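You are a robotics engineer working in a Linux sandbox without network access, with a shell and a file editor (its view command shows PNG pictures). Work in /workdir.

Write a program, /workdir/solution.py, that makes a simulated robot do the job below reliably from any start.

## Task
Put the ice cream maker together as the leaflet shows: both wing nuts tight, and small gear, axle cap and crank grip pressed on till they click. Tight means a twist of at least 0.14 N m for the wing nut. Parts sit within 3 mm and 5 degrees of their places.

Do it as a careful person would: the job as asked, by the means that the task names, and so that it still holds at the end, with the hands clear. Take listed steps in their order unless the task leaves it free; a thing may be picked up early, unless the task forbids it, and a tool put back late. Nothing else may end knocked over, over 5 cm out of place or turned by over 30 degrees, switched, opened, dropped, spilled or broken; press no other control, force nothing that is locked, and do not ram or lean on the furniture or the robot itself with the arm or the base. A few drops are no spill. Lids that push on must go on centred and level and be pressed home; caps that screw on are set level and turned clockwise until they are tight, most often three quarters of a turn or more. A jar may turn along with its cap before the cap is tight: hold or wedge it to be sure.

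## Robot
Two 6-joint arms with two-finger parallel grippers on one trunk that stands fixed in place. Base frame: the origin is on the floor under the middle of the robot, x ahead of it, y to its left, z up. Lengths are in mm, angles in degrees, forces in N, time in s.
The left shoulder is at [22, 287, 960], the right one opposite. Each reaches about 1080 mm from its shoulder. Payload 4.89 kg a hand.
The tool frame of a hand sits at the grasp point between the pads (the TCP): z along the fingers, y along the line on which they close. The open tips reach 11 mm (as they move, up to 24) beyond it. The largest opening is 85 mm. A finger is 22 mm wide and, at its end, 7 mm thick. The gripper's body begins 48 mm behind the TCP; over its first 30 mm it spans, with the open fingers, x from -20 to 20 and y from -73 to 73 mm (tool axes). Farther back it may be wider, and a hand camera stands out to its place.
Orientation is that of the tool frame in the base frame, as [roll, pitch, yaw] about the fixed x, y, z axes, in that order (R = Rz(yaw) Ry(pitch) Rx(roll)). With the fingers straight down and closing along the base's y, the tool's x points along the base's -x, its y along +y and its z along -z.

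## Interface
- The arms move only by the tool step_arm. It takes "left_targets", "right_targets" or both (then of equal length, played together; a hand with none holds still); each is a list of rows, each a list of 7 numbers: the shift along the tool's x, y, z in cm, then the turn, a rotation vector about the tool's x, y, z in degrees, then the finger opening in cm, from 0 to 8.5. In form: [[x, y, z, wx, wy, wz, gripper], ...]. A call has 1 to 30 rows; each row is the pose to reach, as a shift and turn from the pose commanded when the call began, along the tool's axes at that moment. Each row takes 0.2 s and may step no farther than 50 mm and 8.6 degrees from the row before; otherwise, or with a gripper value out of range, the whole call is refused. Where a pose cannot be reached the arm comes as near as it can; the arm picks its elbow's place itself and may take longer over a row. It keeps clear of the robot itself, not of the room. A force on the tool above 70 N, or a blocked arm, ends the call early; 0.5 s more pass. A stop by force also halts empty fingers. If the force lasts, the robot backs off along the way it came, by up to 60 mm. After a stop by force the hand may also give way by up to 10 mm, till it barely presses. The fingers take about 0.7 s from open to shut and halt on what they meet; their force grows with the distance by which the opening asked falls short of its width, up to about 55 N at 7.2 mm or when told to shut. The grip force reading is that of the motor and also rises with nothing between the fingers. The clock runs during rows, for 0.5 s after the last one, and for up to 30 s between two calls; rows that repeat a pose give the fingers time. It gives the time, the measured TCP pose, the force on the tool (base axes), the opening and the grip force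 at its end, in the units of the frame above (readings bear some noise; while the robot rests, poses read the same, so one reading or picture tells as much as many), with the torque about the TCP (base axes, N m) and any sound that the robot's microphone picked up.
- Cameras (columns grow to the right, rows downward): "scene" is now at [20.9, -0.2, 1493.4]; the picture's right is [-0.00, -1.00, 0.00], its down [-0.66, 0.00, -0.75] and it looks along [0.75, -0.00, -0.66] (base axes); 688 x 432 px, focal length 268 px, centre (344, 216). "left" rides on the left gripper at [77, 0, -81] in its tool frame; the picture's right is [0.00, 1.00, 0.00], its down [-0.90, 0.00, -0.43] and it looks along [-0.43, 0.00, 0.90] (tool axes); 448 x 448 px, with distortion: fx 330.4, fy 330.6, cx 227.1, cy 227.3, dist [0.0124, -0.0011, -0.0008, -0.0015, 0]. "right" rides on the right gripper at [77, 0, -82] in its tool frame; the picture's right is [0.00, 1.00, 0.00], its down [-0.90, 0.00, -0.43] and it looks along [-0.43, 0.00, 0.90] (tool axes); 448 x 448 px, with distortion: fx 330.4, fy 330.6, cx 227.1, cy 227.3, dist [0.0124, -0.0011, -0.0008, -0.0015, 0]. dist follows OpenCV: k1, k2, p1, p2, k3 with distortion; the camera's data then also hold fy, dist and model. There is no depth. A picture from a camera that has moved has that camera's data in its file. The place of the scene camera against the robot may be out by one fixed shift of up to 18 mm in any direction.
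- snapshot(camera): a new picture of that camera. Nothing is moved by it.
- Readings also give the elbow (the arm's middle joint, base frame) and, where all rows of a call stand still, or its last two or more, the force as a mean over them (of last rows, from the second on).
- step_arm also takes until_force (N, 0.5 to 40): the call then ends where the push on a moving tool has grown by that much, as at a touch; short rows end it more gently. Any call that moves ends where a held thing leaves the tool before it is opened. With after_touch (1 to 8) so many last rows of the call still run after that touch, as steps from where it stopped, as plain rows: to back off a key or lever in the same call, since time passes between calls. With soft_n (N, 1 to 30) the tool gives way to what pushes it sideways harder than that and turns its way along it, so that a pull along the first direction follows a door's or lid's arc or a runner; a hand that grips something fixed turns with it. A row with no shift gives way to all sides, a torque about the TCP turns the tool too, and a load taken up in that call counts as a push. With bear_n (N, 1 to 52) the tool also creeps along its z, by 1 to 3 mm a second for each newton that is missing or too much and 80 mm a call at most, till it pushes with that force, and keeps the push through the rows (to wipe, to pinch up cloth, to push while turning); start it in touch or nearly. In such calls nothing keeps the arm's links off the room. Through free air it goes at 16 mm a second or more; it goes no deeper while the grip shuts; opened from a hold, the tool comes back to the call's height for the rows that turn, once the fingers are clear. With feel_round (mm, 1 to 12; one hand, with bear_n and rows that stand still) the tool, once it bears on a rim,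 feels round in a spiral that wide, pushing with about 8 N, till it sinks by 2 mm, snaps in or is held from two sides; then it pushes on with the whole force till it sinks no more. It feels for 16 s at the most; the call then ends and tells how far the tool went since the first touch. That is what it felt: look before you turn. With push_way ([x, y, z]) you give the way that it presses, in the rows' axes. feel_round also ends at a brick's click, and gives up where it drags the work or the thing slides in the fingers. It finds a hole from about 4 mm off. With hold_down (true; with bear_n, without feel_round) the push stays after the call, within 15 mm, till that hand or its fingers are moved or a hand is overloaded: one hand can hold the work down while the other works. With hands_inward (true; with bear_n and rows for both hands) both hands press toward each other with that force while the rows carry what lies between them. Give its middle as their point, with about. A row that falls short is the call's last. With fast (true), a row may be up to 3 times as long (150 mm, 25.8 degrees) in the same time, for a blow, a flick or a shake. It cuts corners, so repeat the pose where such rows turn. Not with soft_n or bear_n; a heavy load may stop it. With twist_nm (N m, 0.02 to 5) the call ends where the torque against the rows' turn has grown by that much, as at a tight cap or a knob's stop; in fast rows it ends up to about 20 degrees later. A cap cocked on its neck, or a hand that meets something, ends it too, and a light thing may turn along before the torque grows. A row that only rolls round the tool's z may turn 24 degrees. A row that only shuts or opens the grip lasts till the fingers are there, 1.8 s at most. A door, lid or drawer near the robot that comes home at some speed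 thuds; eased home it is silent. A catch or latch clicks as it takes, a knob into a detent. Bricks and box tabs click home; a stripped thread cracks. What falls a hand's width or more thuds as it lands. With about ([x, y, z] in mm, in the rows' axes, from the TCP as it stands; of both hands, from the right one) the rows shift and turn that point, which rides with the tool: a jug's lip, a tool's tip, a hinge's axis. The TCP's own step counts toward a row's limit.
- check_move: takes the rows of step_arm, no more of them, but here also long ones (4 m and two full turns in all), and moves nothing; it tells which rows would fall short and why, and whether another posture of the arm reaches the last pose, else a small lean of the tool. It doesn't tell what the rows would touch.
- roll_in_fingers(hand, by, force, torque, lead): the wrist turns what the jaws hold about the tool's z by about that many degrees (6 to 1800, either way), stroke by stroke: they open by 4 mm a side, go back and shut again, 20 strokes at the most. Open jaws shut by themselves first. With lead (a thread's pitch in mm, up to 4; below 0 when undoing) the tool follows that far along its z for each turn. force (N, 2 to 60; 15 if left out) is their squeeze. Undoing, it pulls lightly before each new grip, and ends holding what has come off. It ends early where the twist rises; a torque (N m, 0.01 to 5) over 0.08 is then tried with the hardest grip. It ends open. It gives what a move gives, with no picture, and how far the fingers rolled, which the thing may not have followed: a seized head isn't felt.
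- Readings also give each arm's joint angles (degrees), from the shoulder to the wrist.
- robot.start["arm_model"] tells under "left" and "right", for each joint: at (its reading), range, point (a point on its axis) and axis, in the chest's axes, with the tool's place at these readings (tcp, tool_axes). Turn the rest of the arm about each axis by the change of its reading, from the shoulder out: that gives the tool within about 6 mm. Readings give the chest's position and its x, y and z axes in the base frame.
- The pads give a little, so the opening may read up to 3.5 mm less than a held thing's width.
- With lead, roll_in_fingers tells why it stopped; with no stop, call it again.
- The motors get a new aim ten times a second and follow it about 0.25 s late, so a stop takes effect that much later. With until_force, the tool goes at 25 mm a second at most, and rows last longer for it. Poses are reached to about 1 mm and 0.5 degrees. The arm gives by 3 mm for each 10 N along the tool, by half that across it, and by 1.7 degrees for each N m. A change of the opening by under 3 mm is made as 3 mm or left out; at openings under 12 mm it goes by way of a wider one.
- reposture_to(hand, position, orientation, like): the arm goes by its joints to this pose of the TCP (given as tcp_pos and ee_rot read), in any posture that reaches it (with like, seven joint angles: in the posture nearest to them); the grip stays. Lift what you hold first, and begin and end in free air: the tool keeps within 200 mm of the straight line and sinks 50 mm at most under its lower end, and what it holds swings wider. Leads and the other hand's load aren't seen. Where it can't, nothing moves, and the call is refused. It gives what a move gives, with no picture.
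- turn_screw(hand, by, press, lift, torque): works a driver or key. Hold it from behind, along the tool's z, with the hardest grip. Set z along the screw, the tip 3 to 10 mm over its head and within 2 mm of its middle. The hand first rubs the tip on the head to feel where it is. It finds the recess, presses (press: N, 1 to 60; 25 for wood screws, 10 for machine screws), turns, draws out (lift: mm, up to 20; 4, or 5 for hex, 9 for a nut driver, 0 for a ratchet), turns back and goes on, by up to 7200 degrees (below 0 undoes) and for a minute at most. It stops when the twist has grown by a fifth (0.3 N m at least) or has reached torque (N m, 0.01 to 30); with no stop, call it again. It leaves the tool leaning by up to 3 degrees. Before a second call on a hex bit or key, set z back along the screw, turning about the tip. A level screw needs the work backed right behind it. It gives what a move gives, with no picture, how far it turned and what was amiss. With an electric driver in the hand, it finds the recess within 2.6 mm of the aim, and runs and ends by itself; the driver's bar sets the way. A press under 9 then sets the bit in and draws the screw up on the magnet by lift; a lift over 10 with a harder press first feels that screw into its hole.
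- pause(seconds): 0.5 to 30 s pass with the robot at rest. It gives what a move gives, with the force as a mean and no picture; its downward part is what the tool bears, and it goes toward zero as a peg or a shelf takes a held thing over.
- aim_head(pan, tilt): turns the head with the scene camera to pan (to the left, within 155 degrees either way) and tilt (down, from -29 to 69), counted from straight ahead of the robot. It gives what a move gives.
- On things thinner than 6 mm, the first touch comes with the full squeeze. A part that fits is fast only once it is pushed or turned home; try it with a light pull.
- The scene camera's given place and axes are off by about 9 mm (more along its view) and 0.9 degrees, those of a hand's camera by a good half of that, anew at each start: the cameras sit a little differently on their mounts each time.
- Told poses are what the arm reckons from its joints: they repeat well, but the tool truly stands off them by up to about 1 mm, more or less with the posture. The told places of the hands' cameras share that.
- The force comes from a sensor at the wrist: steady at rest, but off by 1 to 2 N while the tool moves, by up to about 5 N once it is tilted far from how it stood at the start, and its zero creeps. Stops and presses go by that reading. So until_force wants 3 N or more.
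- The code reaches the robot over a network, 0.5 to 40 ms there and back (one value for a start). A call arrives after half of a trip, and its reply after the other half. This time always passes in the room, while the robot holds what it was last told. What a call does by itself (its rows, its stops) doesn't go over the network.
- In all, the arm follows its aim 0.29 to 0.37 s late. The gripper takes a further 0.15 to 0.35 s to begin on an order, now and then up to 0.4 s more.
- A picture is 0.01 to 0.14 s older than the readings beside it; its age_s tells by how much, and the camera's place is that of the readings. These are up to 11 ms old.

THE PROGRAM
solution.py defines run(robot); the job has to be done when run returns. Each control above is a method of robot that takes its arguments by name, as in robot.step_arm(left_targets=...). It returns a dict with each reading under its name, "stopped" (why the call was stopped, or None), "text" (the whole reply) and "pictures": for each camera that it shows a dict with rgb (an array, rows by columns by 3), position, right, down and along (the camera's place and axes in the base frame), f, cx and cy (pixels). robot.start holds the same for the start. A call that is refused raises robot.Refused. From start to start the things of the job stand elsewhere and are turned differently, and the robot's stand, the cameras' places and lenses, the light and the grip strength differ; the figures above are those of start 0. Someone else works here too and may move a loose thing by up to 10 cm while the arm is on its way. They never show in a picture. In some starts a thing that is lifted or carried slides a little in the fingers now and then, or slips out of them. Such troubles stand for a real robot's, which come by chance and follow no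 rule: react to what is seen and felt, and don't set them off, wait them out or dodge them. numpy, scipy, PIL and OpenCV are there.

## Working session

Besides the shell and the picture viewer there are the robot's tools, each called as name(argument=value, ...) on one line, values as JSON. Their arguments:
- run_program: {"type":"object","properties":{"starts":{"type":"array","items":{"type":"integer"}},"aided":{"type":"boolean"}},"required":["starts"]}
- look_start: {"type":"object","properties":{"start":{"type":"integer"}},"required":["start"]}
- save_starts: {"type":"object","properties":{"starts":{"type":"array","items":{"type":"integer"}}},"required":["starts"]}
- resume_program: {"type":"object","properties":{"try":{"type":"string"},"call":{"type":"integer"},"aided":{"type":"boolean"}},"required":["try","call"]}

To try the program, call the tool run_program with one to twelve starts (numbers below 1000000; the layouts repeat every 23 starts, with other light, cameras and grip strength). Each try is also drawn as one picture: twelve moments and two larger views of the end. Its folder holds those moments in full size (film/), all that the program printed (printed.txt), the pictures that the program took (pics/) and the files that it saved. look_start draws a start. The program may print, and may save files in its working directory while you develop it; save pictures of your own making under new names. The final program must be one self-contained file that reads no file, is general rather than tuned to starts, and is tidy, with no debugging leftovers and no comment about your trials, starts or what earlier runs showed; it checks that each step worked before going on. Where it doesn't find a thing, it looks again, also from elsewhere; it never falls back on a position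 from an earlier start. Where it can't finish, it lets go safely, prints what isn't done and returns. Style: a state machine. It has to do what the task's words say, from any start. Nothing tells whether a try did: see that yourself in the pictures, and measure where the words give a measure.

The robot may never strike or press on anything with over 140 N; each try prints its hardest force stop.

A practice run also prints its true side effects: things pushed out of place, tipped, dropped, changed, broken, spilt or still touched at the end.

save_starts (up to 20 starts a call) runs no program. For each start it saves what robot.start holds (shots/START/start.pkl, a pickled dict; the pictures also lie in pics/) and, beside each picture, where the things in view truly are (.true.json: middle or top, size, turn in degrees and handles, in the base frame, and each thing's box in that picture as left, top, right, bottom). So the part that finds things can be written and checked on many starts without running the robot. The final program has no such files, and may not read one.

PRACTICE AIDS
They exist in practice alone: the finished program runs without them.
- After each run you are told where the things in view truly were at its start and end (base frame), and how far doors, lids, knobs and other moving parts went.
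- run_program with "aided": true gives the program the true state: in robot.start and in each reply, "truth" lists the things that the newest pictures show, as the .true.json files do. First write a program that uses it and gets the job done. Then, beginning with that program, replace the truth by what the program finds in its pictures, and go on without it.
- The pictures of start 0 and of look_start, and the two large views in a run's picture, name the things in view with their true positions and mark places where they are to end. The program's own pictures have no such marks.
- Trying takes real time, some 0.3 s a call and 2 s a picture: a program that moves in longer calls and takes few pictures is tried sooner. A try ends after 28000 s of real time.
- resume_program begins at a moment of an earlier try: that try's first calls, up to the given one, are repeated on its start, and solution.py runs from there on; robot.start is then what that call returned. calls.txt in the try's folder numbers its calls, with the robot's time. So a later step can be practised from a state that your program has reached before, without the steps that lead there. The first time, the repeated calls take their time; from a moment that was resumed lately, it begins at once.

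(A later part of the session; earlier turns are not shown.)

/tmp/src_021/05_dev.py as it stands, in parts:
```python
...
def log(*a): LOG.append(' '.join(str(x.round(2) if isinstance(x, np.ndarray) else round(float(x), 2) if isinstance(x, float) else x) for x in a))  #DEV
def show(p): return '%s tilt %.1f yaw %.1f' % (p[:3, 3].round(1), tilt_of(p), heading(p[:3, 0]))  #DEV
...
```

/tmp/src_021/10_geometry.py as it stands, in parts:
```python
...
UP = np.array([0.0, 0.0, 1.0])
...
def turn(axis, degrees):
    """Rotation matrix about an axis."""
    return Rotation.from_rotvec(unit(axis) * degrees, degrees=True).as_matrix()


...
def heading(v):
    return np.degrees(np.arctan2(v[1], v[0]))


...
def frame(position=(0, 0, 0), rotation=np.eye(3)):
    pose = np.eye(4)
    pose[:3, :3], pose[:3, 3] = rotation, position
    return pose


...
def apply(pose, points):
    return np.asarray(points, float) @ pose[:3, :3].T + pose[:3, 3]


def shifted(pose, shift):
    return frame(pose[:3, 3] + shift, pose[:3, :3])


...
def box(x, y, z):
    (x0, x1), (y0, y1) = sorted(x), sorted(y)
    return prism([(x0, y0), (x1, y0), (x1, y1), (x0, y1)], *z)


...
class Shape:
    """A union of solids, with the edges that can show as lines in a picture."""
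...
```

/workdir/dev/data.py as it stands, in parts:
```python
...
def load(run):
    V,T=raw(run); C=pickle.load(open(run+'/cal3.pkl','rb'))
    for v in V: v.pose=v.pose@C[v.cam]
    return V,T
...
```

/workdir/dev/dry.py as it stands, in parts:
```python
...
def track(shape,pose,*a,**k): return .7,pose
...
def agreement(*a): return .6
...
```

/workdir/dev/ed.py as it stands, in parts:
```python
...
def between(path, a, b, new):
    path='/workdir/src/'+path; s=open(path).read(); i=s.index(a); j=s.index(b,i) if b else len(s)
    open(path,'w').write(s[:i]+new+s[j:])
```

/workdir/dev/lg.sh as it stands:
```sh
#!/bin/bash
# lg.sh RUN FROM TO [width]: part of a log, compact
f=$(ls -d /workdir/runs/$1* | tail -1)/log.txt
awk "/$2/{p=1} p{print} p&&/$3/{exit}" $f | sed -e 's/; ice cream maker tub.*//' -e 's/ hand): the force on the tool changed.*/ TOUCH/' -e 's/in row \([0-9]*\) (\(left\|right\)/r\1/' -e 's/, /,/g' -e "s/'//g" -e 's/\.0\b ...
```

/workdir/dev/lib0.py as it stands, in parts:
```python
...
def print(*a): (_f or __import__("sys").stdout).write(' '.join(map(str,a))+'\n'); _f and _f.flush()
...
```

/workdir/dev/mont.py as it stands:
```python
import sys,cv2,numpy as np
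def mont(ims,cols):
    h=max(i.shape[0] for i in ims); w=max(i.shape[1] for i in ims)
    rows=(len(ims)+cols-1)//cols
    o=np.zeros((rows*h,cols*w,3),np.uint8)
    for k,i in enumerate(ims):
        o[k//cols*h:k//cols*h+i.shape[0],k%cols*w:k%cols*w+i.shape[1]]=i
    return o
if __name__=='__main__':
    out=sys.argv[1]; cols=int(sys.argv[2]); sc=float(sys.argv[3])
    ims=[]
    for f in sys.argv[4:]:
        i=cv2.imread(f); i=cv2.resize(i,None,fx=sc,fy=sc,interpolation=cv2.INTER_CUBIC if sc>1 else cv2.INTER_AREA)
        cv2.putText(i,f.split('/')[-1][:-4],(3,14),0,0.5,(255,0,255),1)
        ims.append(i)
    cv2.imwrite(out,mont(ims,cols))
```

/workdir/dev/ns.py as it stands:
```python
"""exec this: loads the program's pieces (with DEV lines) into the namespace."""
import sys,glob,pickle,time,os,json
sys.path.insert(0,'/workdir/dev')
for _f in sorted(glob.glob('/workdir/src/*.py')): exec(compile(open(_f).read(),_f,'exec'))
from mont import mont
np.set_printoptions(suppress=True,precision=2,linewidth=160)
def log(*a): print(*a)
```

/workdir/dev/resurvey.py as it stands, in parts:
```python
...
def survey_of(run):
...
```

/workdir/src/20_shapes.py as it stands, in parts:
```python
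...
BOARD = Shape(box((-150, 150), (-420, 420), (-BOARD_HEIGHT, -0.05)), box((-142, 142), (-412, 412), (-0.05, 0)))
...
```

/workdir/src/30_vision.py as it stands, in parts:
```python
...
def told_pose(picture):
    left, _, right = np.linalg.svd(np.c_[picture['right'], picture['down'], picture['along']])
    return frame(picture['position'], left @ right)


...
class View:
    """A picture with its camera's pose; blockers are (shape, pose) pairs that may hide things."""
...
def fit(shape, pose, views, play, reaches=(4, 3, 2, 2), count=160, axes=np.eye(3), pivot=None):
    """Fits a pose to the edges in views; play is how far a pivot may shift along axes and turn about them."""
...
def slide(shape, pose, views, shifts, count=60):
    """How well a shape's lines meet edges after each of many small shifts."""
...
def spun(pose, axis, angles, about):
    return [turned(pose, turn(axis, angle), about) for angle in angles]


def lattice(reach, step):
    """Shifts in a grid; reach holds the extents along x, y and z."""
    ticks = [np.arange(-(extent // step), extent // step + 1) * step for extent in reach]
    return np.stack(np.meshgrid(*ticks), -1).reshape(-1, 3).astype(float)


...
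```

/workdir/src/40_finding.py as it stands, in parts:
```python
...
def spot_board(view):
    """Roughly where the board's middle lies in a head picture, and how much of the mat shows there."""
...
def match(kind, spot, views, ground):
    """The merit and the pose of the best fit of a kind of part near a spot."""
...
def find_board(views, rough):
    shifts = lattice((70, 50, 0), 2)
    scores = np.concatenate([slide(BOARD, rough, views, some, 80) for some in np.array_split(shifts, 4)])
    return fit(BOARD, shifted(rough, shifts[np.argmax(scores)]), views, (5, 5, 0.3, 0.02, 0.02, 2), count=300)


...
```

```bash
cd /workdir; for r in 026_start148 026_start151; do dev/lg.sh $r 'stroke 10' '== check' 170 | head -24; echo; done; grep -h "board" runs/026_start139/printed.txt | cut -c1-400 | head; grep -n "board" runs/026_start139/calls.txt | head -2 | cut -c1-200; python3 -c "
import json;d=json.load(open('/workdir/shots/1/pics/000_scene.true.json'));print([t.get('name') for t in (d if isinstance(d,list) else d['things'])])"
```

```text
stroke 10 angle 94.78 twist 0
 . 187 [417.3] l n9 p[839.8,175.5,907.3] F[-0.7,-0.5,0.4] T[0.05,-0.09,0.01] w44.9 
 . 188 [423.4] l n22 {twist_nm: 0.1} p[839.9,175,906.8] F[-0.8,-0.2,0] T[0.01,-0.07,0.04] w16.8 
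stroke 11 angle 95.08 twist 0
 . 189 [426.3] l n9 p[839.8,174.9,907.3] F[-1,-0.4,-0.2] T[0.03,-0.13,0] w43.9 
 . 190 [433.4] l n22 {twist_nm: 0.1} p[839.8,175,906.9] F[-0.8,0.1,0.3] T[-0.02,-0.12,0.08] w17.6 
stroke 12 angle 95.08 twist 0
 . 191 [436.3] l n9 p[839.8,175.8,907.1] F[-0.7,0.1,0.4] T[-0.03,-0.08,0] w44.5 
 . 192 [438.1] l n21 {twist_nm: 0.1} p[839.9,175.9,907.1] F[-0.2,0.1,0.1] T[-0.03,-0.02,0.02] w17.2 r5 hand): the torque grew by the amount asked; the commanded pose is n
 . 193 [439.3] l n2 p[839.9,175.9,907.2] F[-0.6,-0.2,-0.2] T[0.01,-0.08,0] w17.2 
 . 194 [440.4] l n2 p[839.9,175.9,907.2] F[-0.4,-0.3,0.3] T[0.03,-0.05,0] w17.2 
 . 195 [442.2] l n2 p[840.2,175.9,907.2] F[-0.6,-0.3,0.5] T[-0.06,-0.12,0.22] w16.8 
 . 196 [443.3] l n2 p[840.2,175.9,907.2] F[-0.3,-0.5,-0.2] T[-0.01,-0.08,0.31] w16.8 
stroke 13 angle -63.72 twist 0.31
 . 197 [444.8] l n2 p[840.2,175.9,907.3] F[-0.4,0,0.5] T[-0.02,-0.05,0] w43.9 
 . 198 [446.3] l n4 p[839.6,175.9,942] F[-0.8,-0.3,-0.5] T[0.02,-0.09,0] w43.9 
== check left wing nut call 198 time 446.3

stroke 10 angle 94.77 twist 0
 . 183 [415] l n9 p[842.4,173,908] F[-0.3,0,0.3] T[0,-0.07,-0.01] w44.1 
 . 184 [418.6] l n9 {twist_nm: 0.1} p[842.5,173,908.4] F[0,-0.2,-0.4] T[0.05,0,0.01] w17.1 
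stroke 11 angle 94.87 twist 0
 . 185 [421.7] l n9 p[842.5,172.8,908.2] F[0.4,0.6,-0.6] T[-0.09,0.05,-0.01] w44.1 
 . 186 [425.6] l n9 {twist_nm: 0.1} p[842.5,173,907.9] F[-0.9,0.8,-0.2] T[-0.08,-0.11,0.03] w17.7 
stroke 12 angle 94.67 twist 0
 . 187 [428.7] l n9 p[842.5,172.9,908] F[-1,-0.1,0.1] T[0.02,-0.16,-0.02] w44.4 
 . 188 [431.4] l n22 {twist_nm: 0.1} p[842.3,172.8,908] F[-0.4,0.1,-0.2] T[-0.01,-0.08,0.01] w17.1 r7 hand): the torque grew by the amount asked; the commanded pose is no
 . 189 [432.5] l n2 p[842.3,172.8,908] F[0.5,0.3,-0.5] T[-0.04,0.07,0.08] w18 
 . 190 [433.6] l n2 p[842.3,172.8,907.9] F[0,0.6,0] T[-0.06,0,0.11] w18.3 
 . 191 [435.7] l n2 p[842.3,172.9,908] F[0.1,0.7,-0.9] T[-0.02,-0.02,0.1] w15.6 
 . 192 [436.9] l n2 p[842.3,172.9,908] F[0.1,0.1,-0.1] T[0.04,-0.02,0.25] w15.9 
stroke 13 angle -39.93 twist 0.27
 . 193 [438.6] l n2 p[842.2,172.9,907.9] F[0.1,0.5,-0.1] T[-0.05,0,0] w44.4 
 . 194 [440.1] l n4 p[841.9,172.9,943] F[-0.6,0.2,-0.8] T[-0.03,-0.1,-0.02] w44.4 
== check left wing nut call 194 time 440.1

['cream can', 'dasher', 'can cover', 'gear bridge', 'flanged bush', 'wheel spacer', 'crank wheel', 'wing nut', 'wing nut', 'small gear', 'axle cap', 'crank grip', 'ice cream maker work board', 'ice cream maker tub']
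```

```bash
cd /workdir; cat dev/t_drop.py | head -60; awk '{n[$3]++; if ($4=="inf") b[$3]++} END{for(k in n) print k, n[k], b[k]+0}' /tmp/drop0.txt; head -5 /tmp/drop0.txt
```

```text
"""t_drop.py SEED N: plans for parts dropped at random places."""
exec(open('/workdir/dev/ns.py').read()); exec(open('/workdir/dev/data.py').read())
cv2.setNumThreads(1)
class R: start=pickle.load(open('/workdir/shots/0/start.pkl','rb'))
L=Link(R); arms=[Arm(L,h) for h in('left','right')]
def case(seed):
    rng=np.random.default_rng(seed); i,k=int(rng.integers(23)),seed%12
    board,poses=pickle.load(open(RUNS[i]+'/scene.pkl','rb')); scene=Scene(board)
    for t,p in zip(scene.things,poses): t.pose=p
    if scene.tub.pose[0,0]<0: scene.tub.pose=scene.tub.pose@frame(rotation=turn(UP,180))
    for st in STEPS[:k+1]:
        th=[t for t in scene.things if t.kind.name==st.name and not t.step][0]
        if st is not STEPS[k]: th.pose=scene.tub.pose@frame(st.seat); th.step=st
    rel=scene.relief(th); p0=th.middle; th.lose(p0)
    for _ in range(500):
        spot=p0+rng.uniform(0,.8)*(scene.tub.pose[:3,3]-p0)+rng.normal(0,45,3); rests=th.kind.rests
        rot=turn(UP,rng.uniform(0,360))@rests[rng.integers(len(rests))]; pose=resting(th.shape,rot,spot,0)
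        h=rel.under(apply(pose,th.skin))
        if np.ptp(h)<1 and h.max()<761 and -180<spot[0]-board[0,3]<205 and abs(spot[1]-board[1,3])<480: break
    th.pose=shifted(pose,UP*h.max()); seat=scene.tub.pose@frame(st.seat)@frame(UP*st.proud)
    goals=alike(seat,0 if st.name=='nut' else th.kind.period); lift=max(HOVER,st.gates[0][1]+8)-st.seat[2]-st.proud+15
    return i,st,th,scene,goals,lift
if __name__=='__main__':
  for seed in range(int(sys.argv[1]),int(sys.argv[1])+int(sys.argv[2])):
    i,st,th,scene,goals,lift=case(seed); t0=time.time(); hop=plan_hop(Space(scene.relief(th),scene.board),arms,th,goals,lift)
    print(seed,i,st.name,'price %.1f'%hop.price,'w',hop.width,'abs',th.middle.round(),'rel',(th.middle-scene.tub.pose[:3,3])[:2].round(),'tilt %.0f'%tilt_of(th.pose),'%.0fs'%(time.time()-t0),flush=True)
can 40 0
spacer 40 0
cap 40 0
wheel 40 0
nut 80 0
gear 40 0
bush 40 0
dasher 40 0
bridge 40 0
cover 40 0
grip 40 0
0 19 can price 9.4 w 50.0 abs [867. 133. 801.] rel [ 27. 134.] tilt 90 5s
1 10 dasher price 0.9 w 9.6 abs [727. 204. 819.] rel [-112.  103.] tilt 0 0s
2 19 cover price 1.5 w 23.6 abs [787. 192. 770.] rel [-54. 192.] tilt 0 0s
3 18 bridge price 1.6 w 9.4 abs [ 879. -231.  778.] rel [  38. -331.] tilt 0 0s
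4 16 nut price 19.8 w 34.0 abs [869.  62. 767.] rel [ 29. 112.] tilt 148 17s
```

```bash
cd /workdir; awk '{n[$3]++; if ($5=="inf") b[$3]++} END{for(k in n) print k, n[k], b[k]+0}' /tmp/drop0.txt; grep "price inf" /tmp/drop0.txt | cut -c1-110
```

```text
can 40 1
spacer 40 0
cap 40 1
wheel 40 0
nut 80 1
gear 40 0
bush 40 0
dasher 40 0
bridge 40 1
cover 40 0
grip 40 1
34 1 cap price inf w 18.2 abs [908. -65. 767.] rel [ 67. -64.] tilt 0 120s
257 17 nut price inf w 14 abs [880.  -4. 766.] rel [39. 95.] tilt 90 11s
287 21 grip price inf w 22.6 abs [961. -78. 770.] rel [ 71. -78.] tilt 86 11s
432 17 can price inf w 4.5 abs [795.  35. 802.] rel [-46. 134.] tilt 90 4s
447 11 bridge price inf w 9.4 abs [1049. -248.  770.] rel [ 158. -298.] tilt 0 3s
```

```bash
cd /workdir; python3 - <<'E'
import re,glob,collections,numpy as np
d=collections.defaultdict(list)
for f in sorted(glob.glob('runs/02[3-6]*/log.txt')):
    name=None; look=None
    for l in open(f):
        m=re.match(r'== (\w+) (.*?) call',l)
        if m: name=m.group(2)
        m=re.match(r'look (\S+)',l)
        if m: look=float(m.group(1))
        m=re.match(r'ready (\S+) of (\S+)',l)
        if m: d[name].append((float(m.group(2)),look,float(m.group(1)),f[5:17]))
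for k,v in d.items():
    v.sort(); print(k,len(v),'median',v[len(v)//2][0],[(a,b,c,e[-3:]) for a,b,c,e in v[:5]])
E
```

```text
cream can 31 median 0.51 [(0.4, 0.57, 0.41, '123'), (0.41, 0.65, 0.52, '123'), (0.47, 0.6, 0.33, '117'), (0.48, 0.68, 0.53, '150'), (0.48, 0.69, 0.5, '148')]
dasher 24 median 0.58 [(0.45, 0.68, 0.63, '123'), (0.49, 0.71, 0.39, '148'), (0.5, 0.71, 0.66, '144'), (0.53, 0.76, 0.48, '160'), (0.55, 0.74, 0.68, '126')]
can cover 26 median 0.62 [(0.51, 0.79, 0.78, '142'), (0.56, 0.83, 0.76, '120'), (0.56, 0.88, 0.68, '144'), (0.57, 0.86, 0.72, '124'), (0.57, 0.88, 0.65, '117')]
gear bridge 25 median 0.58 [(0.46, 0.89, 0.55, '154'), (0.48, 0.94, 0.51, '158'), (0.5, 0.94, 0.5, '156'), (0.51, 0.98, 0.47, '160'), (0.53, 0.98, 0.52, '139')]
left wing nut 58 median 0.58 [(0.24, 0.52, 0.1, '139'), (0.26, 0.53, 0.1, '139'), (0.27, 0.54, 0.15, '139'), (0.46, 0.69, 0.47, '144'), (0.46, 0.76, 0.42, '123')]
right wing nut 47 median 0.55 [(0.45, 0.71, 0.4, '123'), (0.45, 0.75, 0.55, '117'), (0.47, 0.78, 0.39, '148'), (0.48, 0.68, 0.49, '142'), (0.48, 0.79, 0.45, '130')]
flanged bush 26 median 0.62 [(0.52, 0.81, 0.52, '126'), (0.54, 0.86, 0.64, '123'), (0.54, 0.86, 0.75, '117'), (0.55, 0.87, 0.61, '126'), (0.57, 0.81, 0.6, '158')]
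wheel spacer 18 median 0.55 [(0.43, 0.62, 0.57, '117'), (0.44, 0.65, 0.49, '123'), (0.46, 0.65, 0.59, '136'), (0.49, 0.7, 0.74, '124'), (0.52, 0.78, 0.53, '120')]
small gear 18 median 0.61 [(0.48, 0.75, 0.67, '156'), (0.49, 0.75, 0.73, '136'), (0.51, 0.73, 0.56, '158'), (0.53, 0.74, 0.65, '151'), (0.54, 0.82, 0.74, '160')]
crank wheel 25 median 0.64 [(0.49, 0.97, 0.56, '158'), (0.56, 0.8, 0.73, '129'), (0.56, 0.84, 0.64, '123'), (0.6, 1.05, 0.7, '160'), (0.62, 0.86, 0.73, '130')]
axle cap 18 median 0.58 [(0.28, 0.71, 0.35, '122'), (0.44, 0.78, 0.78, '160'), (0.46, 0.81, 0.77, '160'), (0.49, 0.83, 0.76, '122'), (0.52, 0.85, 0.77, '126')]
crank grip 24 median 0.49 [(0.38, 0.71, 0.44, '158'), (0.4, 0.7, 0.52, '160'), (0.42, 0.74, 0.58, '156'), (0.44, 0.64, 0.46, '117'), (0.44, 0.7, 0.47, '150')]
```

```bash
cd /workdir; cat dev/ed.py dev/ns.py; sed -n 1,40p dev/data.py; cat src/05_dev.py src/99_dev.py; cat dev/build.py
```

```text
def sub(path, old, new, count=1):
    path='/workdir/src/'+path; s=open(path).read()
    assert s.count(old)>=1, (path, old)
    open(path,'w').write(s.replace(old,new,count))
def between(path, a, b, new):
    path='/workdir/src/'+path; s=open(path).read(); i=s.index(a); j=s.index(b,i) if b else len(s)
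    open(path,'w').write(s[:i]+new+s[j:])
"""exec this: loads the program's pieces (with DEV lines) into the namespace."""
import sys,glob,pickle,time,os,json
sys.path.insert(0,'/workdir/dev')
for _f in sorted(glob.glob('/workdir/src/*.py')): exec(compile(open(_f).read(),_f,'exec'))
from mont import mont
np.set_printoptions(suppress=True,precision=2,linewidth=160)
def log(*a): print(*a)
"""exec after ns.py: access to the collected survey runs."""
RUNS=sorted(glob.glob('/workdir/runs/01[789]_start*'),key=lambda r:int(r.split('start')[-1])%23); RUNS=[r for k,r in enumerate(RUNS) if k==0 or (int(r.split('start')[-1])-int(RUNS[k-1].split('start')[-1]))%23]
def raw(run):
    S=pickle.load(open(run+'/shots.pkl','rb')); V=[]
    for s in S:
        v=View(s,told_pose(s),s['tool'],[(fingers(s['width']),s['tool'])]); v.cam=s['cam']; v.tag=s['tag']; v.tool=s['tool']; V.append(v)
    T={}
    for s in S:
        for t in s['truth'] or []:
            k=t['name'].split()[-1]
            if k=='nut': k=([k for k in T if 'nut' in k and np.linalg.norm(np.subtract(T[k]['centre'],t['centre']))<25]+['nut%d'%sum('nut' in k for k in T)])[0]
            T[k]=t
    return V,T
def load(run):
    V,T=raw(run); C=pickle.load(open(run+'/cal3.pkl','rb'))
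    for v in V: v.pose=v.pose@C[v.cam]
    return V,T
def draw(v,items,size=300,pad=8):
    P=[v.outline(sh,po,900)[1] for sh,po in items]; P=np.vstack(P)
    if not len(P): return np.zeros((size,size,3),np.uint8)
    c=(P.min(0)+P.max(0))/2; r=(P.max(0)-P.min(0)).max()/2+pad; sc=size/2/r
    M=np.array([[-sc,0,size/2+sc*c[0]],[0,-sc,size/2+sc*c[1]]])
    im=cv2.warpAffine(np.ascontiguousarray(v.picture['rgb'][...,::-1]),M,(size,size),flags=cv2.INTER_CUBIC)
    for p in P@M[:,:2].T+M[:,2]: cv2.circle(im,tuple(np.round(p).astype(int)),1 if sc>4 else 0,(255,0,255),-1)
    return im
def ortho(V,c,half,z,res=0.25):
    g=np.arange(-half,half,res); X,Y=np.meshgrid(c[0]-g,c[1]-g,indexing='ij'); P=np.stack([X,Y,X*0+z],-1); A=[]
    for v in V:
        px,_=v.project(P); a=v.sample(px); a[~v.inside(px)]=np.nan
        if np.isfinite(a).mean()>.5: A.append(a)
    im=np.nan_to_num(np.nanmedian(A,0)).clip(0,255).astype(np.uint8)[...,::-1].copy()
    for k in range(-half//10*10,half,10):
        i=int((half-k)/res)
        if 0<=i<len(im): im[i,::4]=(255,0,255) if k else (255,0,0); im[::4,i]=(255,0,255) if k else (255,0,0)
    return im
LOG, NOTES, CALLS, TRUTH = [], [], [0, 0.0], {}  #DEV
def log(*a): LOG.append(' '.join(str(x.round(2) if isinstance(x, np.ndarray) else round(float(x), 2) if isinstance(x, float) else x) for x in a))  #DEV
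def show(p): return '%s tilt %.1f yaw %.1f' % (p[:3, 3].round(1), tilt_of(p), heading(p[:3, 0]))  #DEV
def describe(t): return '%s tilt %.1f yaw %.1f roll %.0f' % (t.middle.round(1), tilt_of(t.pose), heading(t.pose[:3, 0]), np.degrees(np.arcsin(t.pose[2, 0])))  #DEV
def note(tag, views, items): NOTES.append((len(LOG), tag, [(v.picture.get('n'), v.pose, v.tool, [(s.vertices.astype('f4'), s.faces.astype('i2'), p) for s, p in v.hand]) for v in views], [(s.vertices.astype('f4'), s.faces.astype('i2'), p) for s, p in items])); LOG[-1] += ' #%d' % (len(NOTES) - 1)  #DEV
def trace(a, r): h = 'left' if 'left_targets' in a else 'right'; LOG.append('    . %d [%s] %s n%d %s p%s F%s T%s w%s %s %s' % (CALLS[0], r['time'], h[0], len(a[h + '_targets']), {k: v for k, v in a.items() if 'targets' not in k} or '', r[h + '_tcp_pos'], r[h + '_wrist_force'], r[h + '_ft_torque'], r[h + '_width'], (r['stopped'] or '')[8:110], [l for l in r['text'].splitlines() if l.startswith('heard')] or ''))  #DEV
np.set_printoptions(suppress=True, linewidth=200)  #DEV
def truth(thing): LOG.append('    truth ' + '; '.join('%s %s yaw %s tilt %s z %s' % (t['name'], t['centre'], t['yaw'], t['tilt'], t['foot_top_z']) for t in TRUTH.get('now') or [] if t['name'].endswith((thing.kind.name, 'tub'))))  #DEV
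class Counted:  #DEV
    def __init__(s, r): s.r, s.start, s.Refused = r, r.start, r.Refused  #DEV
    def __getattr__(s, k):  #DEV
        def call(**a):  #DEV
            o = getattr(s.r, k)(**a); CALLS[0] += 1  #DEV
            if k == 'snapshot': TRUTH['now'] = o.get('truth')  #DEV
            return o  #DEV
        return call  #DEV
def run(robot):  #DEV
    import pickle, traceback, time  #DEV
    job = Assembly(Counted(robot)); t0 = time.process_time()  #DEV
    try: job.run()  #DEV
    except Exception: LOG.append(traceback.format_exc()); print(LOG[-1][-600:])  #DEV
    print('setbacks', job.setbacks, 'cpu', round(time.process_time() - t0), [l[11:70] for l in LOG if l.startswith('!!')])  #DEV
    open('log.txt', 'w').write('\n'.join(LOG)); pickle.dump(NOTES, open('notes.pkl', 'wb'))  #DEV
"""build.py [final]: joins src/*.py into solution.py; 'final' strips the #DEV lines."""
import sys,glob
final='final' in sys.argv; out=''
for f in sorted(glob.glob('/workdir/src/*.py')):
    t=''.join(l for l in open(f) if not(final and l.rstrip().endswith('#DEV'))).strip('\n')
    if t: out+=('\n\n\n' if out else '')+t
open('/workdir/solution.py','w').write(out+'\n'); compile(out,'solution.py','exec'); print(out.count('\n')+1,'lines')
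```

View /workdir/shots/1/pics/000_scene.png

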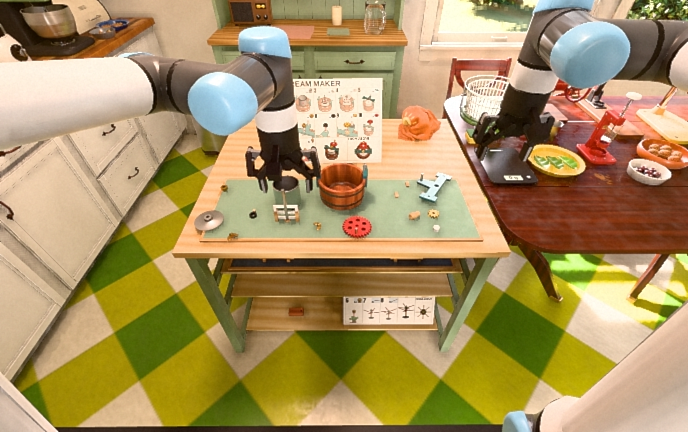

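```bash
cd /workdir; cat > dev/t_head.py <<'E'
exec(open('/workdir/dev/ns.py').read())
def log(*a): pass
MAT=Shape(box((-142, 142), (-412, 412), (-0.05, 0)))
def sight_mat(view, pose, play):
    return track(MAT, pose, [view], play, lattice((108, 108, 0), 4), spun(pose, UP, np.arange(-15, 16, 1.5), pose[:3, 3]))
rng=np.random.default_rng(0)
for k in range(0,40):
    st=pickle.load(open(f'/workdir/shots/{k}/start.pkl','rb')); p=st['pictures']['scene']; v=View(p,told_pose(p))
    mid,share=spot_board(v); t0=time.time()
    s,pose=sight_mat(v,frame(mid),(10,10,10,1,1,2)); t=time.time()-t0
    s2,p2=sight_mat(v,pose,(3,3,.1,.02,.02,1))
    errs=[]
    for _ in range(6):
        d=rng.uniform(-1,1,3)*rng.choice([8,25,70])*(1,1,0); a=rng.uniform(-1,1)*rng.choice([2,12])
        s3,p3=sight_mat(v,pose@frame(d,turn(UP,a)),(3,3,.1,.02,.02,1)); errs.append(np.abs(apply(p3,MAT.vertices)-apply(p2,MAT.vertices)).max())
    print(k,'%.2f'%share,'%.2f %.2f'%(s,s2),show(pose),'drift %.1f'%np.abs(apply(pose,MAT.vertices)-apply(p2,MAT.vertices)).max(),np.round(errs,1),'%.1fs'%t)
E
python3 dev/t_head.py
```

```text
0 0.75 0.70 0.71 [780.3 -55.2 759. ] tilt 0.7 yaw -0.6 drift 0.1 [1.5 1.3 0.3 6.9 0.6 0.4] 0.3s
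1 0.78 0.60 0.60 [748.1  89.7 760.1] tilt 0.9 yaw 0.3 drift 0.0 [1.7 0.2 4.6 1.3 1.2 0.2] 0.2s
2 0.78 0.75 0.75 [834.3 -87.1 768.5] tilt 1.3 yaw -0.5 drift 0.1 [1.  2.2 0.3 0.2 0.4 1.2] 0.2s
3 0.73 0.71 0.71 [830.8 -43.7 761.9] tilt 0.5 yaw -0.0 drift 0.2 [0.9 0.7 0.4 4.4 4.  0.8] 0.2s
4 0.76 0.72 0.72 [782.5  16.9 774.7] tilt 2.5 yaw -0.2 drift 0.1 [ 3.3  3.8  2.7  1.9 13.   3.4] 0.2s
5 0.79 0.70 0.70 [789.1 -59.7 762. ] tilt 1.5 yaw -0.0 drift 0.1 [ 1.3 19.2  1.5 11.5  0.5  1.6] 0.2s
6 0.78 0.67 0.67 [858.   43.  758.5] tilt 1.2 yaw 0.3 drift 0.4 [26.9  7.2 26.7 26.6 15.3 25.1] 0.2s
7 0.76 0.73 0.73 [770.8  24.  764.1] tilt 0.8 yaw -0.9 drift 0.2 [1.7 0.8 2.6 0.5 1.3 0.4] 0.2s
8 0.74 0.71 0.71 [841.5  56.3 761.1] tilt 0.7 yaw -0.1 drift 0.1 [ 0.3  0.3  0.2  0.8 74.5  0.4] 0.2s
9 0.72 0.77 0.77 [765.7 -56.3 753.8] tilt 0.4 yaw 0.1 drift 0.1 [0.6 0.7 0.1 0.6 1.9 0.5] 0.2s
10 0.75 0.72 0.72 [800.4  89.7 770.7] tilt 1.7 yaw -1.2 drift 0.1 [0.7 1.3 1.5 1.6 0.9 2.6] 0.2s
11 0.76 0.82 0.82 [838.2  57.1 766.3] tilt 1.3 yaw -0.1 drift 0.1 [0.7 1.5 1.8 0.9 2.6 1.1] 0.2s
12 0.74 0.74 0.70 [864.3  -8.6 767.7] tilt 0.5 yaw 0.5 drift 9.2 [0.9 0.8 0.8 0.6 0.6 1.3] 0.2s
13 0.81 0.70 0.70 [742.3  32.1 755.1] tilt 0.3 yaw -0.3 drift 0.0 [0.4 0.3 3.1 0.1 0.6 0.2] 0.2s
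14 0.73 0.74 0.74 [783.6 112.7 754.8] tilt 0.4 yaw 0.4 drift 0.1 [ 1.6 24.2  8.3  0.7  1.9 49.9] 0.2s
15 0.74 0.69 0.68 [854.   93.  766.5] tilt 0.3 yaw 0.0 drift 10.1 [10.3  1.   0.7  0.4  2.6  0.8] 0.2s
16 0.79 0.71 0.72 [806.  -86.6 768.6] tilt 3.3 yaw 0.4 drift 0.1 [17.7 18.3 18.9 17.5 16.6 21. ] 0.2s
17 0.77 0.74 0.71 [ 784.5 -105.6  768.8] tilt 0.2 yaw -0.2 drift 9.1 [0.5 0.5 1.  9.8 0.3 0.4] 0.2s
18 0.79 0.64 0.64 [734.2 154.3 762.9] tilt 0.2 yaw 0.5 drift 0.0 [ 0.2  0.3 13.1  0.1  0.1 68.9] 0.2s
19 0.74 0.73 0.73 [785.7   8.4 756.1] tilt 0.7 yaw 0.7 drift 0.2 [0.3 0.1 0.6 0.3 0.3 0.5] 0.2s
20 0.80 0.66 0.66 [817.3 -50.1 758.5] tilt 0.5 yaw 0.1 drift 0.1 [75.8  0.3  6.5 29.2 75.5 69.2] 0.2s
21 0.73 0.74 0.74 [850.   -8.6 758.7] tilt 1.4 yaw 0.5 drift 0.1 [1.1 0.3 1.4 0.3 0.4 3. ] 0.2s
22 0.76 0.67 0.68 [839.6 110.4 766.1] tilt 2.3 yaw -0.6 drift 10.1 [ 1.3  0.9 22.5  3.  12.3  2.3] 0.2s
23 0.74 0.72 0.72 [786.7 -47.4 760.8] tilt 1.1 yaw 1.3 drift 0.0 [0.8 1.4 1.1 1.3 2.5 1.6] 0.2s
24 0.71 0.67 0.67 [780.7 -15.7 761. ] tilt 0.5 yaw 1.2 drift 0.2 [ 9.   4.   0.8 70.9  8.5  2.6] 0.2s
25 0.74 0.65 0.66 [855.6 -99.7 760.5] tilt 1.3 yaw 0.8 drift 0.9 [2.2 1.9 1.2 1.4 1.2 0.3] 0.2s
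26 0.76 0.67 0.67 [873.5 -55.8 763.6] tilt 1.2 yaw -0.5 drift 0.2 [10.3 24.2 12.  32.2 12.6 11.2] 0.2s
27 0.77 0.72 0.72 [778.  -15.6 765.4] tilt 1.8 yaw 0.4 drift 0.1 [15.2 15.  14.8 15.7  4.8  9.9] 0.2s
28 0.78 0.72 0.72 [806.2 -27.1 764.4] tilt 1.5 yaw 0.6 drift 0.1 [0.6 2.7 2.  3.  0.7 1.7] 0.2s
29 0.75 0.67 0.67 [815.3  63.9 762.8] tilt 0.2 yaw 0.5 drift 0.3 [ 0.8  1.2  0.8  1.6 21.1  1.1] 0.2s
30 0.76 0.72 0.72 [780.8  -0.6 754.4] tilt 1.7 yaw 0.4 drift 0.0 [0.9 0.6 2.  2.6 2.6 0.5] 0.2s
31 0.71 0.65 0.69 [845.6  59.5 764.4] tilt 1.0 yaw -0.1 drift 2.1 [0.6 1.9 0.4 1.5 2.7 0.8] 0.2s
32 0.73 0.79 0.79 [773.6 -47.6 757.6] tilt 0.8 yaw -0.8 drift 0.0 [1.5 1.2 0.6 0.4 1.1 0.8] 0.2s
33 0.73 0.72 0.69 [801.1 106.5 760.1] tilt 0.4 yaw 0.2 drift 9.0 [0.4 9.5 1.8 0.5 3.9 0.4] 0.2s
34 0.77 0.73 0.73 [839.4  40.3 765.3] tilt 1.8 yaw -0.1 drift 0.1 [ 1.6 16.3  3.4  0.9 15.8  1.5] 0.2s
35 0.79 0.65 0.65 [868.   -4.4 763.6] tilt 2.3 yaw 0.3 drift 0.2 [ 0.5 23.3  1.5 17.2  0.7 12.8] 0.2s
36 0.77 0.71 0.71 [820.  118.9 765.3] tilt 2.8 yaw -0.4 drift 0.1 [17.3  1.8  4.3  0.9  3.   2.5] 0.2s
37 0.77 0.69 0.70 [808.3  95.5 765.7] tilt 1.5 yaw 0.6 drift 0.1 [18.9 20.4 93.5 16.4 21.5 22.9] 0.2s
38 0.78 0.71 0.72 [843.   99.4 776.4] tilt 1.9 yaw 0.1 drift 0.6 [5.6 0.8 0.6 2.7 2.9 1.1] 0.2s
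39 0.77 0.70 0.70 [789.6 -48.1 765.4] tilt 0.9 yaw -0.5 drift 0.1 [0.9 0.1 0.5 2.1 1.  0.5] 0.2s
```

```bash
cd /workdir; cat dev/resurvey.py dev/notes.py; grep -n "class Shape" -A42 src/10_geometry.py; grep -n "def placed" -A4 src/10_geometry.py; grep -n TUB_STAND src/*
```

```text
"""resurvey.py RUN: rebuilds the first survey's views and scene from a run's pictures (exec or run)."""
exec(open('/workdir/dev/ns.py').read())
import re
def picture(f):
    j=json.load(open(f[:-4]+'.json')); j=j.get('camera',j); p=dict(j,rgb=np.ascontiguousarray(cv2.imread(f)[...,::-1]))
    if 'f' not in p: p['f']=p['fx']
    return p
def survey_of(run):
    run=sorted(glob.glob('/workdir/runs/%s*'%run))[-1]
    files=sorted([f for f in glob.glob(run+'/pics/*.png') if '/000_' not in f],key=lambda f:int(os.path.basename(f).split('_')[0]))[:14]
    cal=[np.array(re.findall(r'-?\d+\.?\d*',l)[:6],float) for l in open(run+'/log.txt') if l.startswith('calibrate')]
    mount=frame((77,0,-81.5),np.c_[(0,1,0),unit((-.9,0,-.43)),unit((-.43,0,.9))]); V=[]
    for f in files:
        p=picture(f); c=cal['right' in f]; tool=told_pose(p)@inverse(mount)
        V.append(View(p,told_pose(p)@frame(c[:3],Rotation.from_rotvec(c[3:],degrees=True).as_matrix()),tool,[(fingers(85),tool)]))
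    p=picture(run+'/pics/000_scene.png'); board=find_board(V,frame(spot_board(View(p,told_pose(p)))[0]))
    return V,Scene(board)
if __name__=='__main__' and len(sys.argv)>1:
    V,scene=survey_of(sys.argv[1]); t0=time.time(); scene.search(V,scene.board[:3,3],(230,480)); print(scene.board[:3,3],time.time()-t0)
"""notes.py RUN k k k ...: overlays of noted fits -> /tmp/n.png"""
exec(open('/workdir/dev/ns.py').read())
run=sorted(glob.glob('/workdir/runs/%s*'%sys.argv[1]))[-1]; N=pickle.load(open(run+'/notes.pkl','rb'))
PIC=dict(zip([int(l.split()[0]) for l in open(run+'/calls.txt') if 'snapshot' in l],sorted([f for f in glob.glob(run+'/pics/*.png') if '/000_' not in f],key=lambda f:int(os.path.basename(f).split('_')[0]))))
def shp(v,f): return Shape((v.astype(float),f.astype(int)))
def view_of(n,pose,tool,hand):
    f=PIC[n[0]][:-4]; j=json.load(open(f+'.json')); j=j.get('camera',j)
    pic=dict(j,rgb=cv2.imread(f+'.png')[...,::-1]); 
    if 'f' not in pic: pic['f']=pic['fx']
    return View(pic,pose,tool,[(shp(v,f_),p) for v,f_,p in hand])
def draw(v,items,size=400,pad=14,dots=True):
    P=np.vstack([v.outline(sh,po,500)[1] for sh,po in items])
    if len(P): c=(P.min(0)+P.max(0))/2; r=(P.max(0)-P.min(0)).max()/2+pad
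    else: c,r=np.array([224,224]),224
    if os.environ.get('FULL'): c,r=np.array([224,224]),224
    sc=size/2/r; M=np.array([[-sc,0,size/2+sc*c[0]],[0,-sc,size/2+sc*c[1]]])
    im=cv2.warpAffine(np.ascontiguousarray(v.picture['rgb'][...,::-1]),M,(size,size),flags=cv2.INTER_CUBIC)
    if dots:
        for p in P@M[:,:2].T+M[:,2]: cv2.circle(im,tuple(np.round(p).astype(int)),1 if sc>4 else 0,(255,0,255),-1)
    return im
if __name__=='__main__' and len(sys.argv)>2:
    ims=[]; S=int(os.environ.get('S',380))
    for k in sys.argv[2:]:
        _,tag,views,items=N[int(k)]
        for vw in views:
            im=draw(view_of(*vw),[(shp(v,f),p) for v,f,p in items],S); cv2.putText(im,'%s %s c%d'%(k,tag,vw[0][0]),(4,16),0,.55,(0,255,255),1); ims.append(im)
    c=min(len(ims),int(os.environ.get('C',4))); ims+=[0*ims[0]]*(-len(ims)%c)
    cv2.imwrite('/tmp/n.png',np.vstack([np.hstack(ims[i:i+c]) for i in range(0,len(ims),c)]))
122:class Shape:
123-    """A union of solids, with the edges that can show as lines in a picture."""
124-
125-    def __init__(self, *solids):
126-        starts = np.cumsum([0] + [len(v) for v, _ in solids])
127-        self.vertices = np.vstack([v for v, _ in solids])
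128-        self.faces = np.vstack([f + s for (_, f), s in zip(solids, starts)])
129-        a, b, c = self.vertices[self.faces.T]
130-        self.normals = unit(np.cross(b - a, c - a))
131-        pairs = np.sort(np.vstack([self.faces[:, k] for k in ([0, 1], [1, 2], [2, 0])]), axis=1)
132-        order = np.lexsort(pairs.T)
133-        sides = (order % len(self.faces)).reshape(-1, 2)
134-        bend = np.einsum('ij,ij->i', *self.normals[sides.T])
135-        bent = bend < 0.9999
136-        self.edges, self.sides, self.sharp = pairs[order[::2]][bent], sides[bent], bend[bent] < 0.72
137-        self.middle = (self.vertices.min(0) + self.vertices.max(0)) / 2
138-        self.radius = np.linalg.norm(self.vertices - self.middle, axis=1).max()
139-
140-    def skin(self, count=None):
141-        """Points spread over the surface, by default one to each square millimetre."""
142-        a, b, c = self.vertices[self.faces.T]
143-        area = np.cumsum(np.linalg.norm(np.cross(b - a, c - a), axis=1) / 2)
144-        k = np.arange(count or int(area[-1])) + 0.5
145-        face = np.searchsorted(area, k * area[-1] / len(k))
146-        out, across = np.sqrt(k * 0.7548777 % 1)[:, None], (k * 0.5698403 % 1)[:, None]
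147-        return a[face] + out * (b - a)[face] + out * across * (c - b)[face]
148-
149-    def facing(self, eye):
150-        return np.einsum('ij,ij->i', self.normals, eye - self.vertices[self.faces[:, 0]]) > 0
118:def placed(solid, pose):
119-    return apply(pose, solid[0]), solid[1]
120-
121-
122-class Shape:
src/20_shapes.py:5:BOARD_HEIGHT, DASHER_STAND, TUB_STAND = 9.0, (-65, 170, 0), (50, 0, 0)
```

```bash
cd /workdir; cat > /tmp/e.py <<'E'
exec(open('/workdir/dev/ed.py').read())
between('40_finding.py','def find_board(','class Thing:','''def find_board(views, pose):
    """The board's pose from a rough one: its long edges give the heading and x, and then its ends give y."""
    for reach, angles in (((110, 0, 0), np.arange(-10, 10.1, 0.5)), ((4, 110, 0), [0])):
        shifts = lattice(reach, 1.5)
        slid = [(slide(BOARD, start, views, shifts, 120), start) for start in spun(pose, UP, angles, pose[:3, 3])]
        scores, start = max(slid, key=lambda pair: pair[0].max())
        pose = shifted(start, shifts[np.argmax(scores)])
    return fit(BOARD, pose, views, (5, 5, 0.3, 0.02, 0.02, 2), count=300)


''')
E
python3 /tmp/e.py; cat > dev/t_board.py <<'E'
exec(open('/workdir/dev/resurvey.py').read().split("if __name__")[0])
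def log(*a): pass
rng=np.random.default_rng(int(sys.argv[1]))
for run in sys.argv[2:]:
    V,scene=survey_of(run); B=scene.board; out=[]
    tr=[l for l in open(sorted(glob.glob('/workdir/runs/%s*'%run))[-1]+'/log.txt') if l.startswith('found tub')][0].split('[')[1].split(']')[0]
    for sub in ([0,1,2,6],[3,4,2,6],[3,4,5,6],[7,8,9,13],[10,11,9,13],[10,11,12,13]):
        vs=[V[k] for k in sub]; d=rng.uniform(-1,1,3)*rng.choice([8,25,70])*(1,1,0); a=rng.uniform(-1,1)*rng.choice([2,8])
        old=B@frame(d,turn(UP,a)); t0=time.time(); p=find_board(vs,old); t=time.time()-t0
        g0=sum(agreement(BOARD,p,[v])-agreement(BOARD,B,[v]) for v in vs); g1=sum(agreement(BOARD,p,[v])-agreement(BOARD,old,[v]) for v in vs)
        out.append('%.1f/%.2f/%.2f'%(np.abs(apply(p,BOARD.vertices)-apply(B,BOARD.vertices)).max(),g0,g1))
    print(run[-3:],show(B)[:22],'%.2f'%heading(B[:3,0]),tr,*out,'%.1fs'%t,flush=True)
E
(python3 dev/t_board.py 0 026_start139 026_start142 026_start144 026_start148 026_start150 026_start151 025_start123 025_start126 > /tmp/a.txt &  python3 dev/t_board.py 1 026_start154 026_start155 026_start156 026_start157 026_start158 026_start160 025_start133 025_start136 > /tmp/b.txt; wait); cat /tmp/a.txt /tmp/b.txt
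```

```text
139 [790.4  -0.3 758.7] ti -0.08 840.5  -0.5 823.8 0.1/0.03/1.22 0.6/0.04/1.72 0.3/0.00/1.77 0.4/0.07/1.57 0.5/0.01/1.75 0.4/0.03/1.52 0.2s
142 [790.7  -0.1 759.3] ti 0.01 840.9   0.8 824.6 0.5/0.09/1.43 0.7/0.10/1.60 0.5/0.24/1.72 1.2/0.28/1.46 1.1/0.27/1.70 1.4/0.53/1.86 0.2s
144 [839.5  49.9 758.5] ti 0.14 889.6  50.  823.7 2.1/0.24/0.80 2.0/0.24/1.04 2.1/0.13/1.23 1.2/0.06/1.08 1.7/0.27/1.07 30.2/-0.97/0.32 0.2s
148 [790.4 100.2 759.2] ti 0.06 840.6 100.6 824.2 0.2/0.01/1.26 0.3/0.03/1.42 25.6/-0.91/0.46 0.6/0.10/1.50 0.9/0.06/1.69 0.3/0.07/1.99 0.2s
150 [840.2  -0.2 759.4] ti 0.02 890.4   0.2 824.6 0.3/0.03/1.33 0.4/0.02/1.26 0.7/0.01/1.65 0.6/0.12/1.52 0.4/0.08/1.76 2.2/0.26/1.87 0.2s
151 [791.   99.3 759.4] ti -0.08 841.   98.9 824.9 0.3/0.02/1.18 0.5/0.10/1.67 0.3/0.10/1.47 0.8/0.12/1.07 0.9/0.16/1.37 0.7/0.07/1.39 0.2s
123 [840.   50.  758.8] ti -0.01 889.8  50.  824.1 1.2/0.12/0.70 25.4/-0.49/0.40 0.9/0.23/1.00 67.5/-0.06/1.04 0.6/0.06/1.34 1.3/0.13/1.78 0.2s
126 [840.1  49.7 758.7] ti 0.02 890.1  49.7 824.1 0.3/0.11/1.40 0.5/0.08/1.53 30.5/-0.90/0.11 0.5/0.12/1.35 0.4/0.04/1.91 0.3/0.08/2.10 0.2s
154 [790.7 -50.3 758.9] ti 0.02 840.8 -50.5 824.3 66.8/-0.11/1.27 0.3/0.01/1.83 0.2/0.02/1.74 76.5/0.01/0.99 0.6/0.04/1.62 1.6/0.10/1.52 0.2s
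155 [ 790.1 -100.7  758.9] 0.09  840.  -100.2  824.1 0.8/0.13/1.38 1.0/0.18/1.94 1.4/0.21/2.03 1.0/0.04/1.11 0.8/0.12/1.61 0.9/0.18/1.61 0.2s
156 [790.5  99.6 759.2] ti -0.07 840.8  99.7 824.6 0.8/0.19/1.37 1.8/0.14/1.68 1.2/0.07/1.56 0.3/0.10/1.53 0.4/0.02/1.66 29.8/-1.10/0.37 0.2s
157 [790.5  -0.3 759.3] ti 0.10 840.5   0.1 824.6 7.9/-0.08/1.13 0.5/0.02/1.59 0.2/0.02/1.49 0.1/0.03/1.53 67.7/-0.65/1.49 0.1/0.02/2.10 0.2s
158 [790.  -49.9 758.6] ti -0.01 840.2 -50.3 823.8 13.2/-0.13/1.06 0.4/0.02/1.16 0.4/0.08/1.12 1.0/0.21/1.15 1.0/0.19/0.88 0.7/0.14/1.10 0.2s
160 [790.6  99.7 759. ] ti -0.00 840.6  99.7 824.3 0.2/0.04/1.80 0.3/0.02/2.18 0.3/0.01/2.08 0.4/0.12/1.75 0.3/0.05/1.97 0.8/0.08/2.06 0.2s
133 [790.6  99.8 759. ] ti -0.03 840.9  99.8 824.3 8.0/-0.08/1.07 0.9/0.03/1.11 0.4/0.02/1.30 0.4/0.05/1.15 0.6/0.02/1.47 27.7/-0.97/0.17 0.2s
136 [840.6  -0.1 759.2] ti 0.02 890.5  -0.4 824.6 0.4/0.08/1.24 0.3/0.02/1.44 0.5/0.05/1.97 0.7/0.07/1.11 0.3/0.00/1.79 0.2/0.03/1.78 0.2s
```

```bash
cd /workdir; cat > /tmp/e.py <<'E'
exec(open('/workdir/dev/ed.py').read())
between('40_finding.py','def find_board(','class Thing:','''def find_board(views, rough):
    """The board's pose from a rough one: its long edges give x and the heading, and then its ends give y."""
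    fits = []
    for pose in (shifted(rough, shift) for shift in lattice((60, 60, 0), 60)):
        for reach, angles in (((45, 0, 0), np.arange(-10, 10.1, 0.5)), ((4, 45, 0), [0])):
            shifts = lattice(reach, 1.5)
            slid = [(slide(BOARD, start, views, shifts, 120), start) for start in spun(pose, UP, angles, pose[:3, 3])]
            scores, start = max(slid, key=lambda pair: pair[0].max())
            pose = shifted(start, shifts[np.argmax(scores)])
        fits.append(fit(BOARD, pose, views, (5, 5, 0.3, 0.02, 0.02, 2), count=300))
    return max(fits, key=lambda pose: agreement(BOARD, pose, views))


''')
E
python3 /tmp/e.py; (python3 dev/t_board.py 0 026_start139 026_start142 026_start144 026_start148 026_start150 026_start151 025_start123 025_start126 > /tmp/a.txt &  python3 dev/t_board.py 1 026_start154 026_start155 026_start156 026_start157 026_start158 026_start160 025_start133 025_start136 > /tmp/b.txt; wait); cat /tmp/a.txt /tmp/b.txt
```

```text
139 [790.4  -0.3 758.7] ti -0.08 840.5  -0.5 823.8 0.1/0.03/1.22 0.6/0.04/1.72 0.3/0.00/1.77 0.4/0.07/1.57 0.5/0.01/1.75 0.4/0.03/1.52 1.3s
142 [790.7  -0.1 759.3] ti 0.01 840.9   0.8 824.6 0.5/0.09/1.43 0.7/0.10/1.60 0.5/0.24/1.72 1.2/0.28/1.46 1.1/0.27/1.70 1.4/0.54/1.86 1.1s
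144 [839.5  49.9 758.5] ti 0.14 889.6  50.  823.7 2.1/0.24/0.80 2.0/0.24/1.04 2.2/0.13/1.23 1.2/0.06/1.08 1.7/0.27/1.07 79.6/-0.39/0.90 1.1s
148 [790.4 100.2 759.2] ti 0.06 840.6 100.6 824.2 0.2/0.01/1.26 0.3/0.03/1.42 1.4/-0.01/1.36 0.6/0.10/1.50 0.9/0.06/1.69 0.3/0.07/1.99 1.2s
150 [840.2  -0.2 759.4] ti 0.02 890.4   0.2 824.6 0.3/0.03/1.33 0.4/0.02/1.26 0.7/0.01/1.65 0.6/0.12/1.53 0.4/0.08/1.76 2.3/0.26/1.88 1.2s
151 [791.   99.3 759.4] ti -0.08 841.   98.9 824.9 0.3/0.02/1.18 0.5/0.10/1.67 0.3/0.10/1.47 75.6/0.12/1.07 0.9/0.16/1.37 0.7/0.07/1.39 1.1s
123 [840.   50.  758.8] ti -0.01 889.8  50.  824.1 1.2/0.12/0.70 1.0/0.17/1.06 0.9/0.23/1.00 0.7/0.13/1.23 0.6/0.06/1.34 1.4/0.13/1.78 1.1s
126 [840.1  49.7 758.7] ti 0.02 890.1  49.7 824.1 0.3/0.11/1.40 0.5/0.08/1.53 0.6/0.18/1.18 0.5/0.12/1.35 0.4/0.04/1.91 0.3/0.09/2.11 1.1s
154 [790.7 -50.3 758.9] ti 0.02 840.8 -50.5 824.3 0.5/0.06/1.44 0.3/0.01/1.83 0.2/0.02/1.74 0.6/0.16/1.14 0.6/0.04/1.62 1.6/0.10/1.52 1.4s
155 [ 790.1 -100.7  758.9] 0.09  840.  -100.2  824.1 0.8/0.13/1.38 1.0/0.18/1.94 1.3/0.21/2.03 1.0/0.04/1.11 0.8/0.12/1.61 0.7/0.18/1.61 1.2s
156 [790.5  99.6 759.2] ti -0.07 840.8  99.7 824.6 0.8/0.19/1.37 1.8/0.14/1.68 1.3/0.07/1.56 0.3/0.10/1.53 0.4/0.02/1.66 1.2/0.03/1.50 1.1s
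157 [790.5  -0.3 759.3] ti 0.10 840.5   0.1 824.6 7.9/-0.07/1.15 0.5/0.02/1.59 0.2/0.02/1.49 0.1/0.03/1.52 0.4/0.04/2.17 0.1/0.02/2.10 1.1s
158 [790.  -49.9 758.6] ti -0.01 840.2 -50.3 823.8 0.5/0.07/1.26 0.4/0.03/1.17 0.4/0.08/1.12 75.6/0.23/1.17 1.0/0.20/0.88 0.7/0.14/1.10 1.3s
160 [790.6  99.7 759. ] ti -0.00 840.6  99.7 824.3 0.2/0.04/1.80 0.3/0.02/2.18 0.3/0.01/2.08 0.4/0.12/1.75 0.3/0.05/1.97 0.8/0.08/2.06 1.1s
133 [790.6  99.8 759. ] ti -0.03 840.9  99.8 824.3 68.0/-0.06/1.09 0.9/0.03/1.11 0.4/0.02/1.30 0.4/0.05/1.16 0.6/0.02/1.47 79.5/-0.37/0.77 1.1s
136 [840.6  -0.1 759.2] ti 0.02 890.5  -0.4 824.6 0.4/0.08/1.24 0.3/0.02/1.44 0.6/0.05/1.97 0.7/0.07/1.11 0.3/0.00/1.79 0.2/0.03/1.78 1.1s
```

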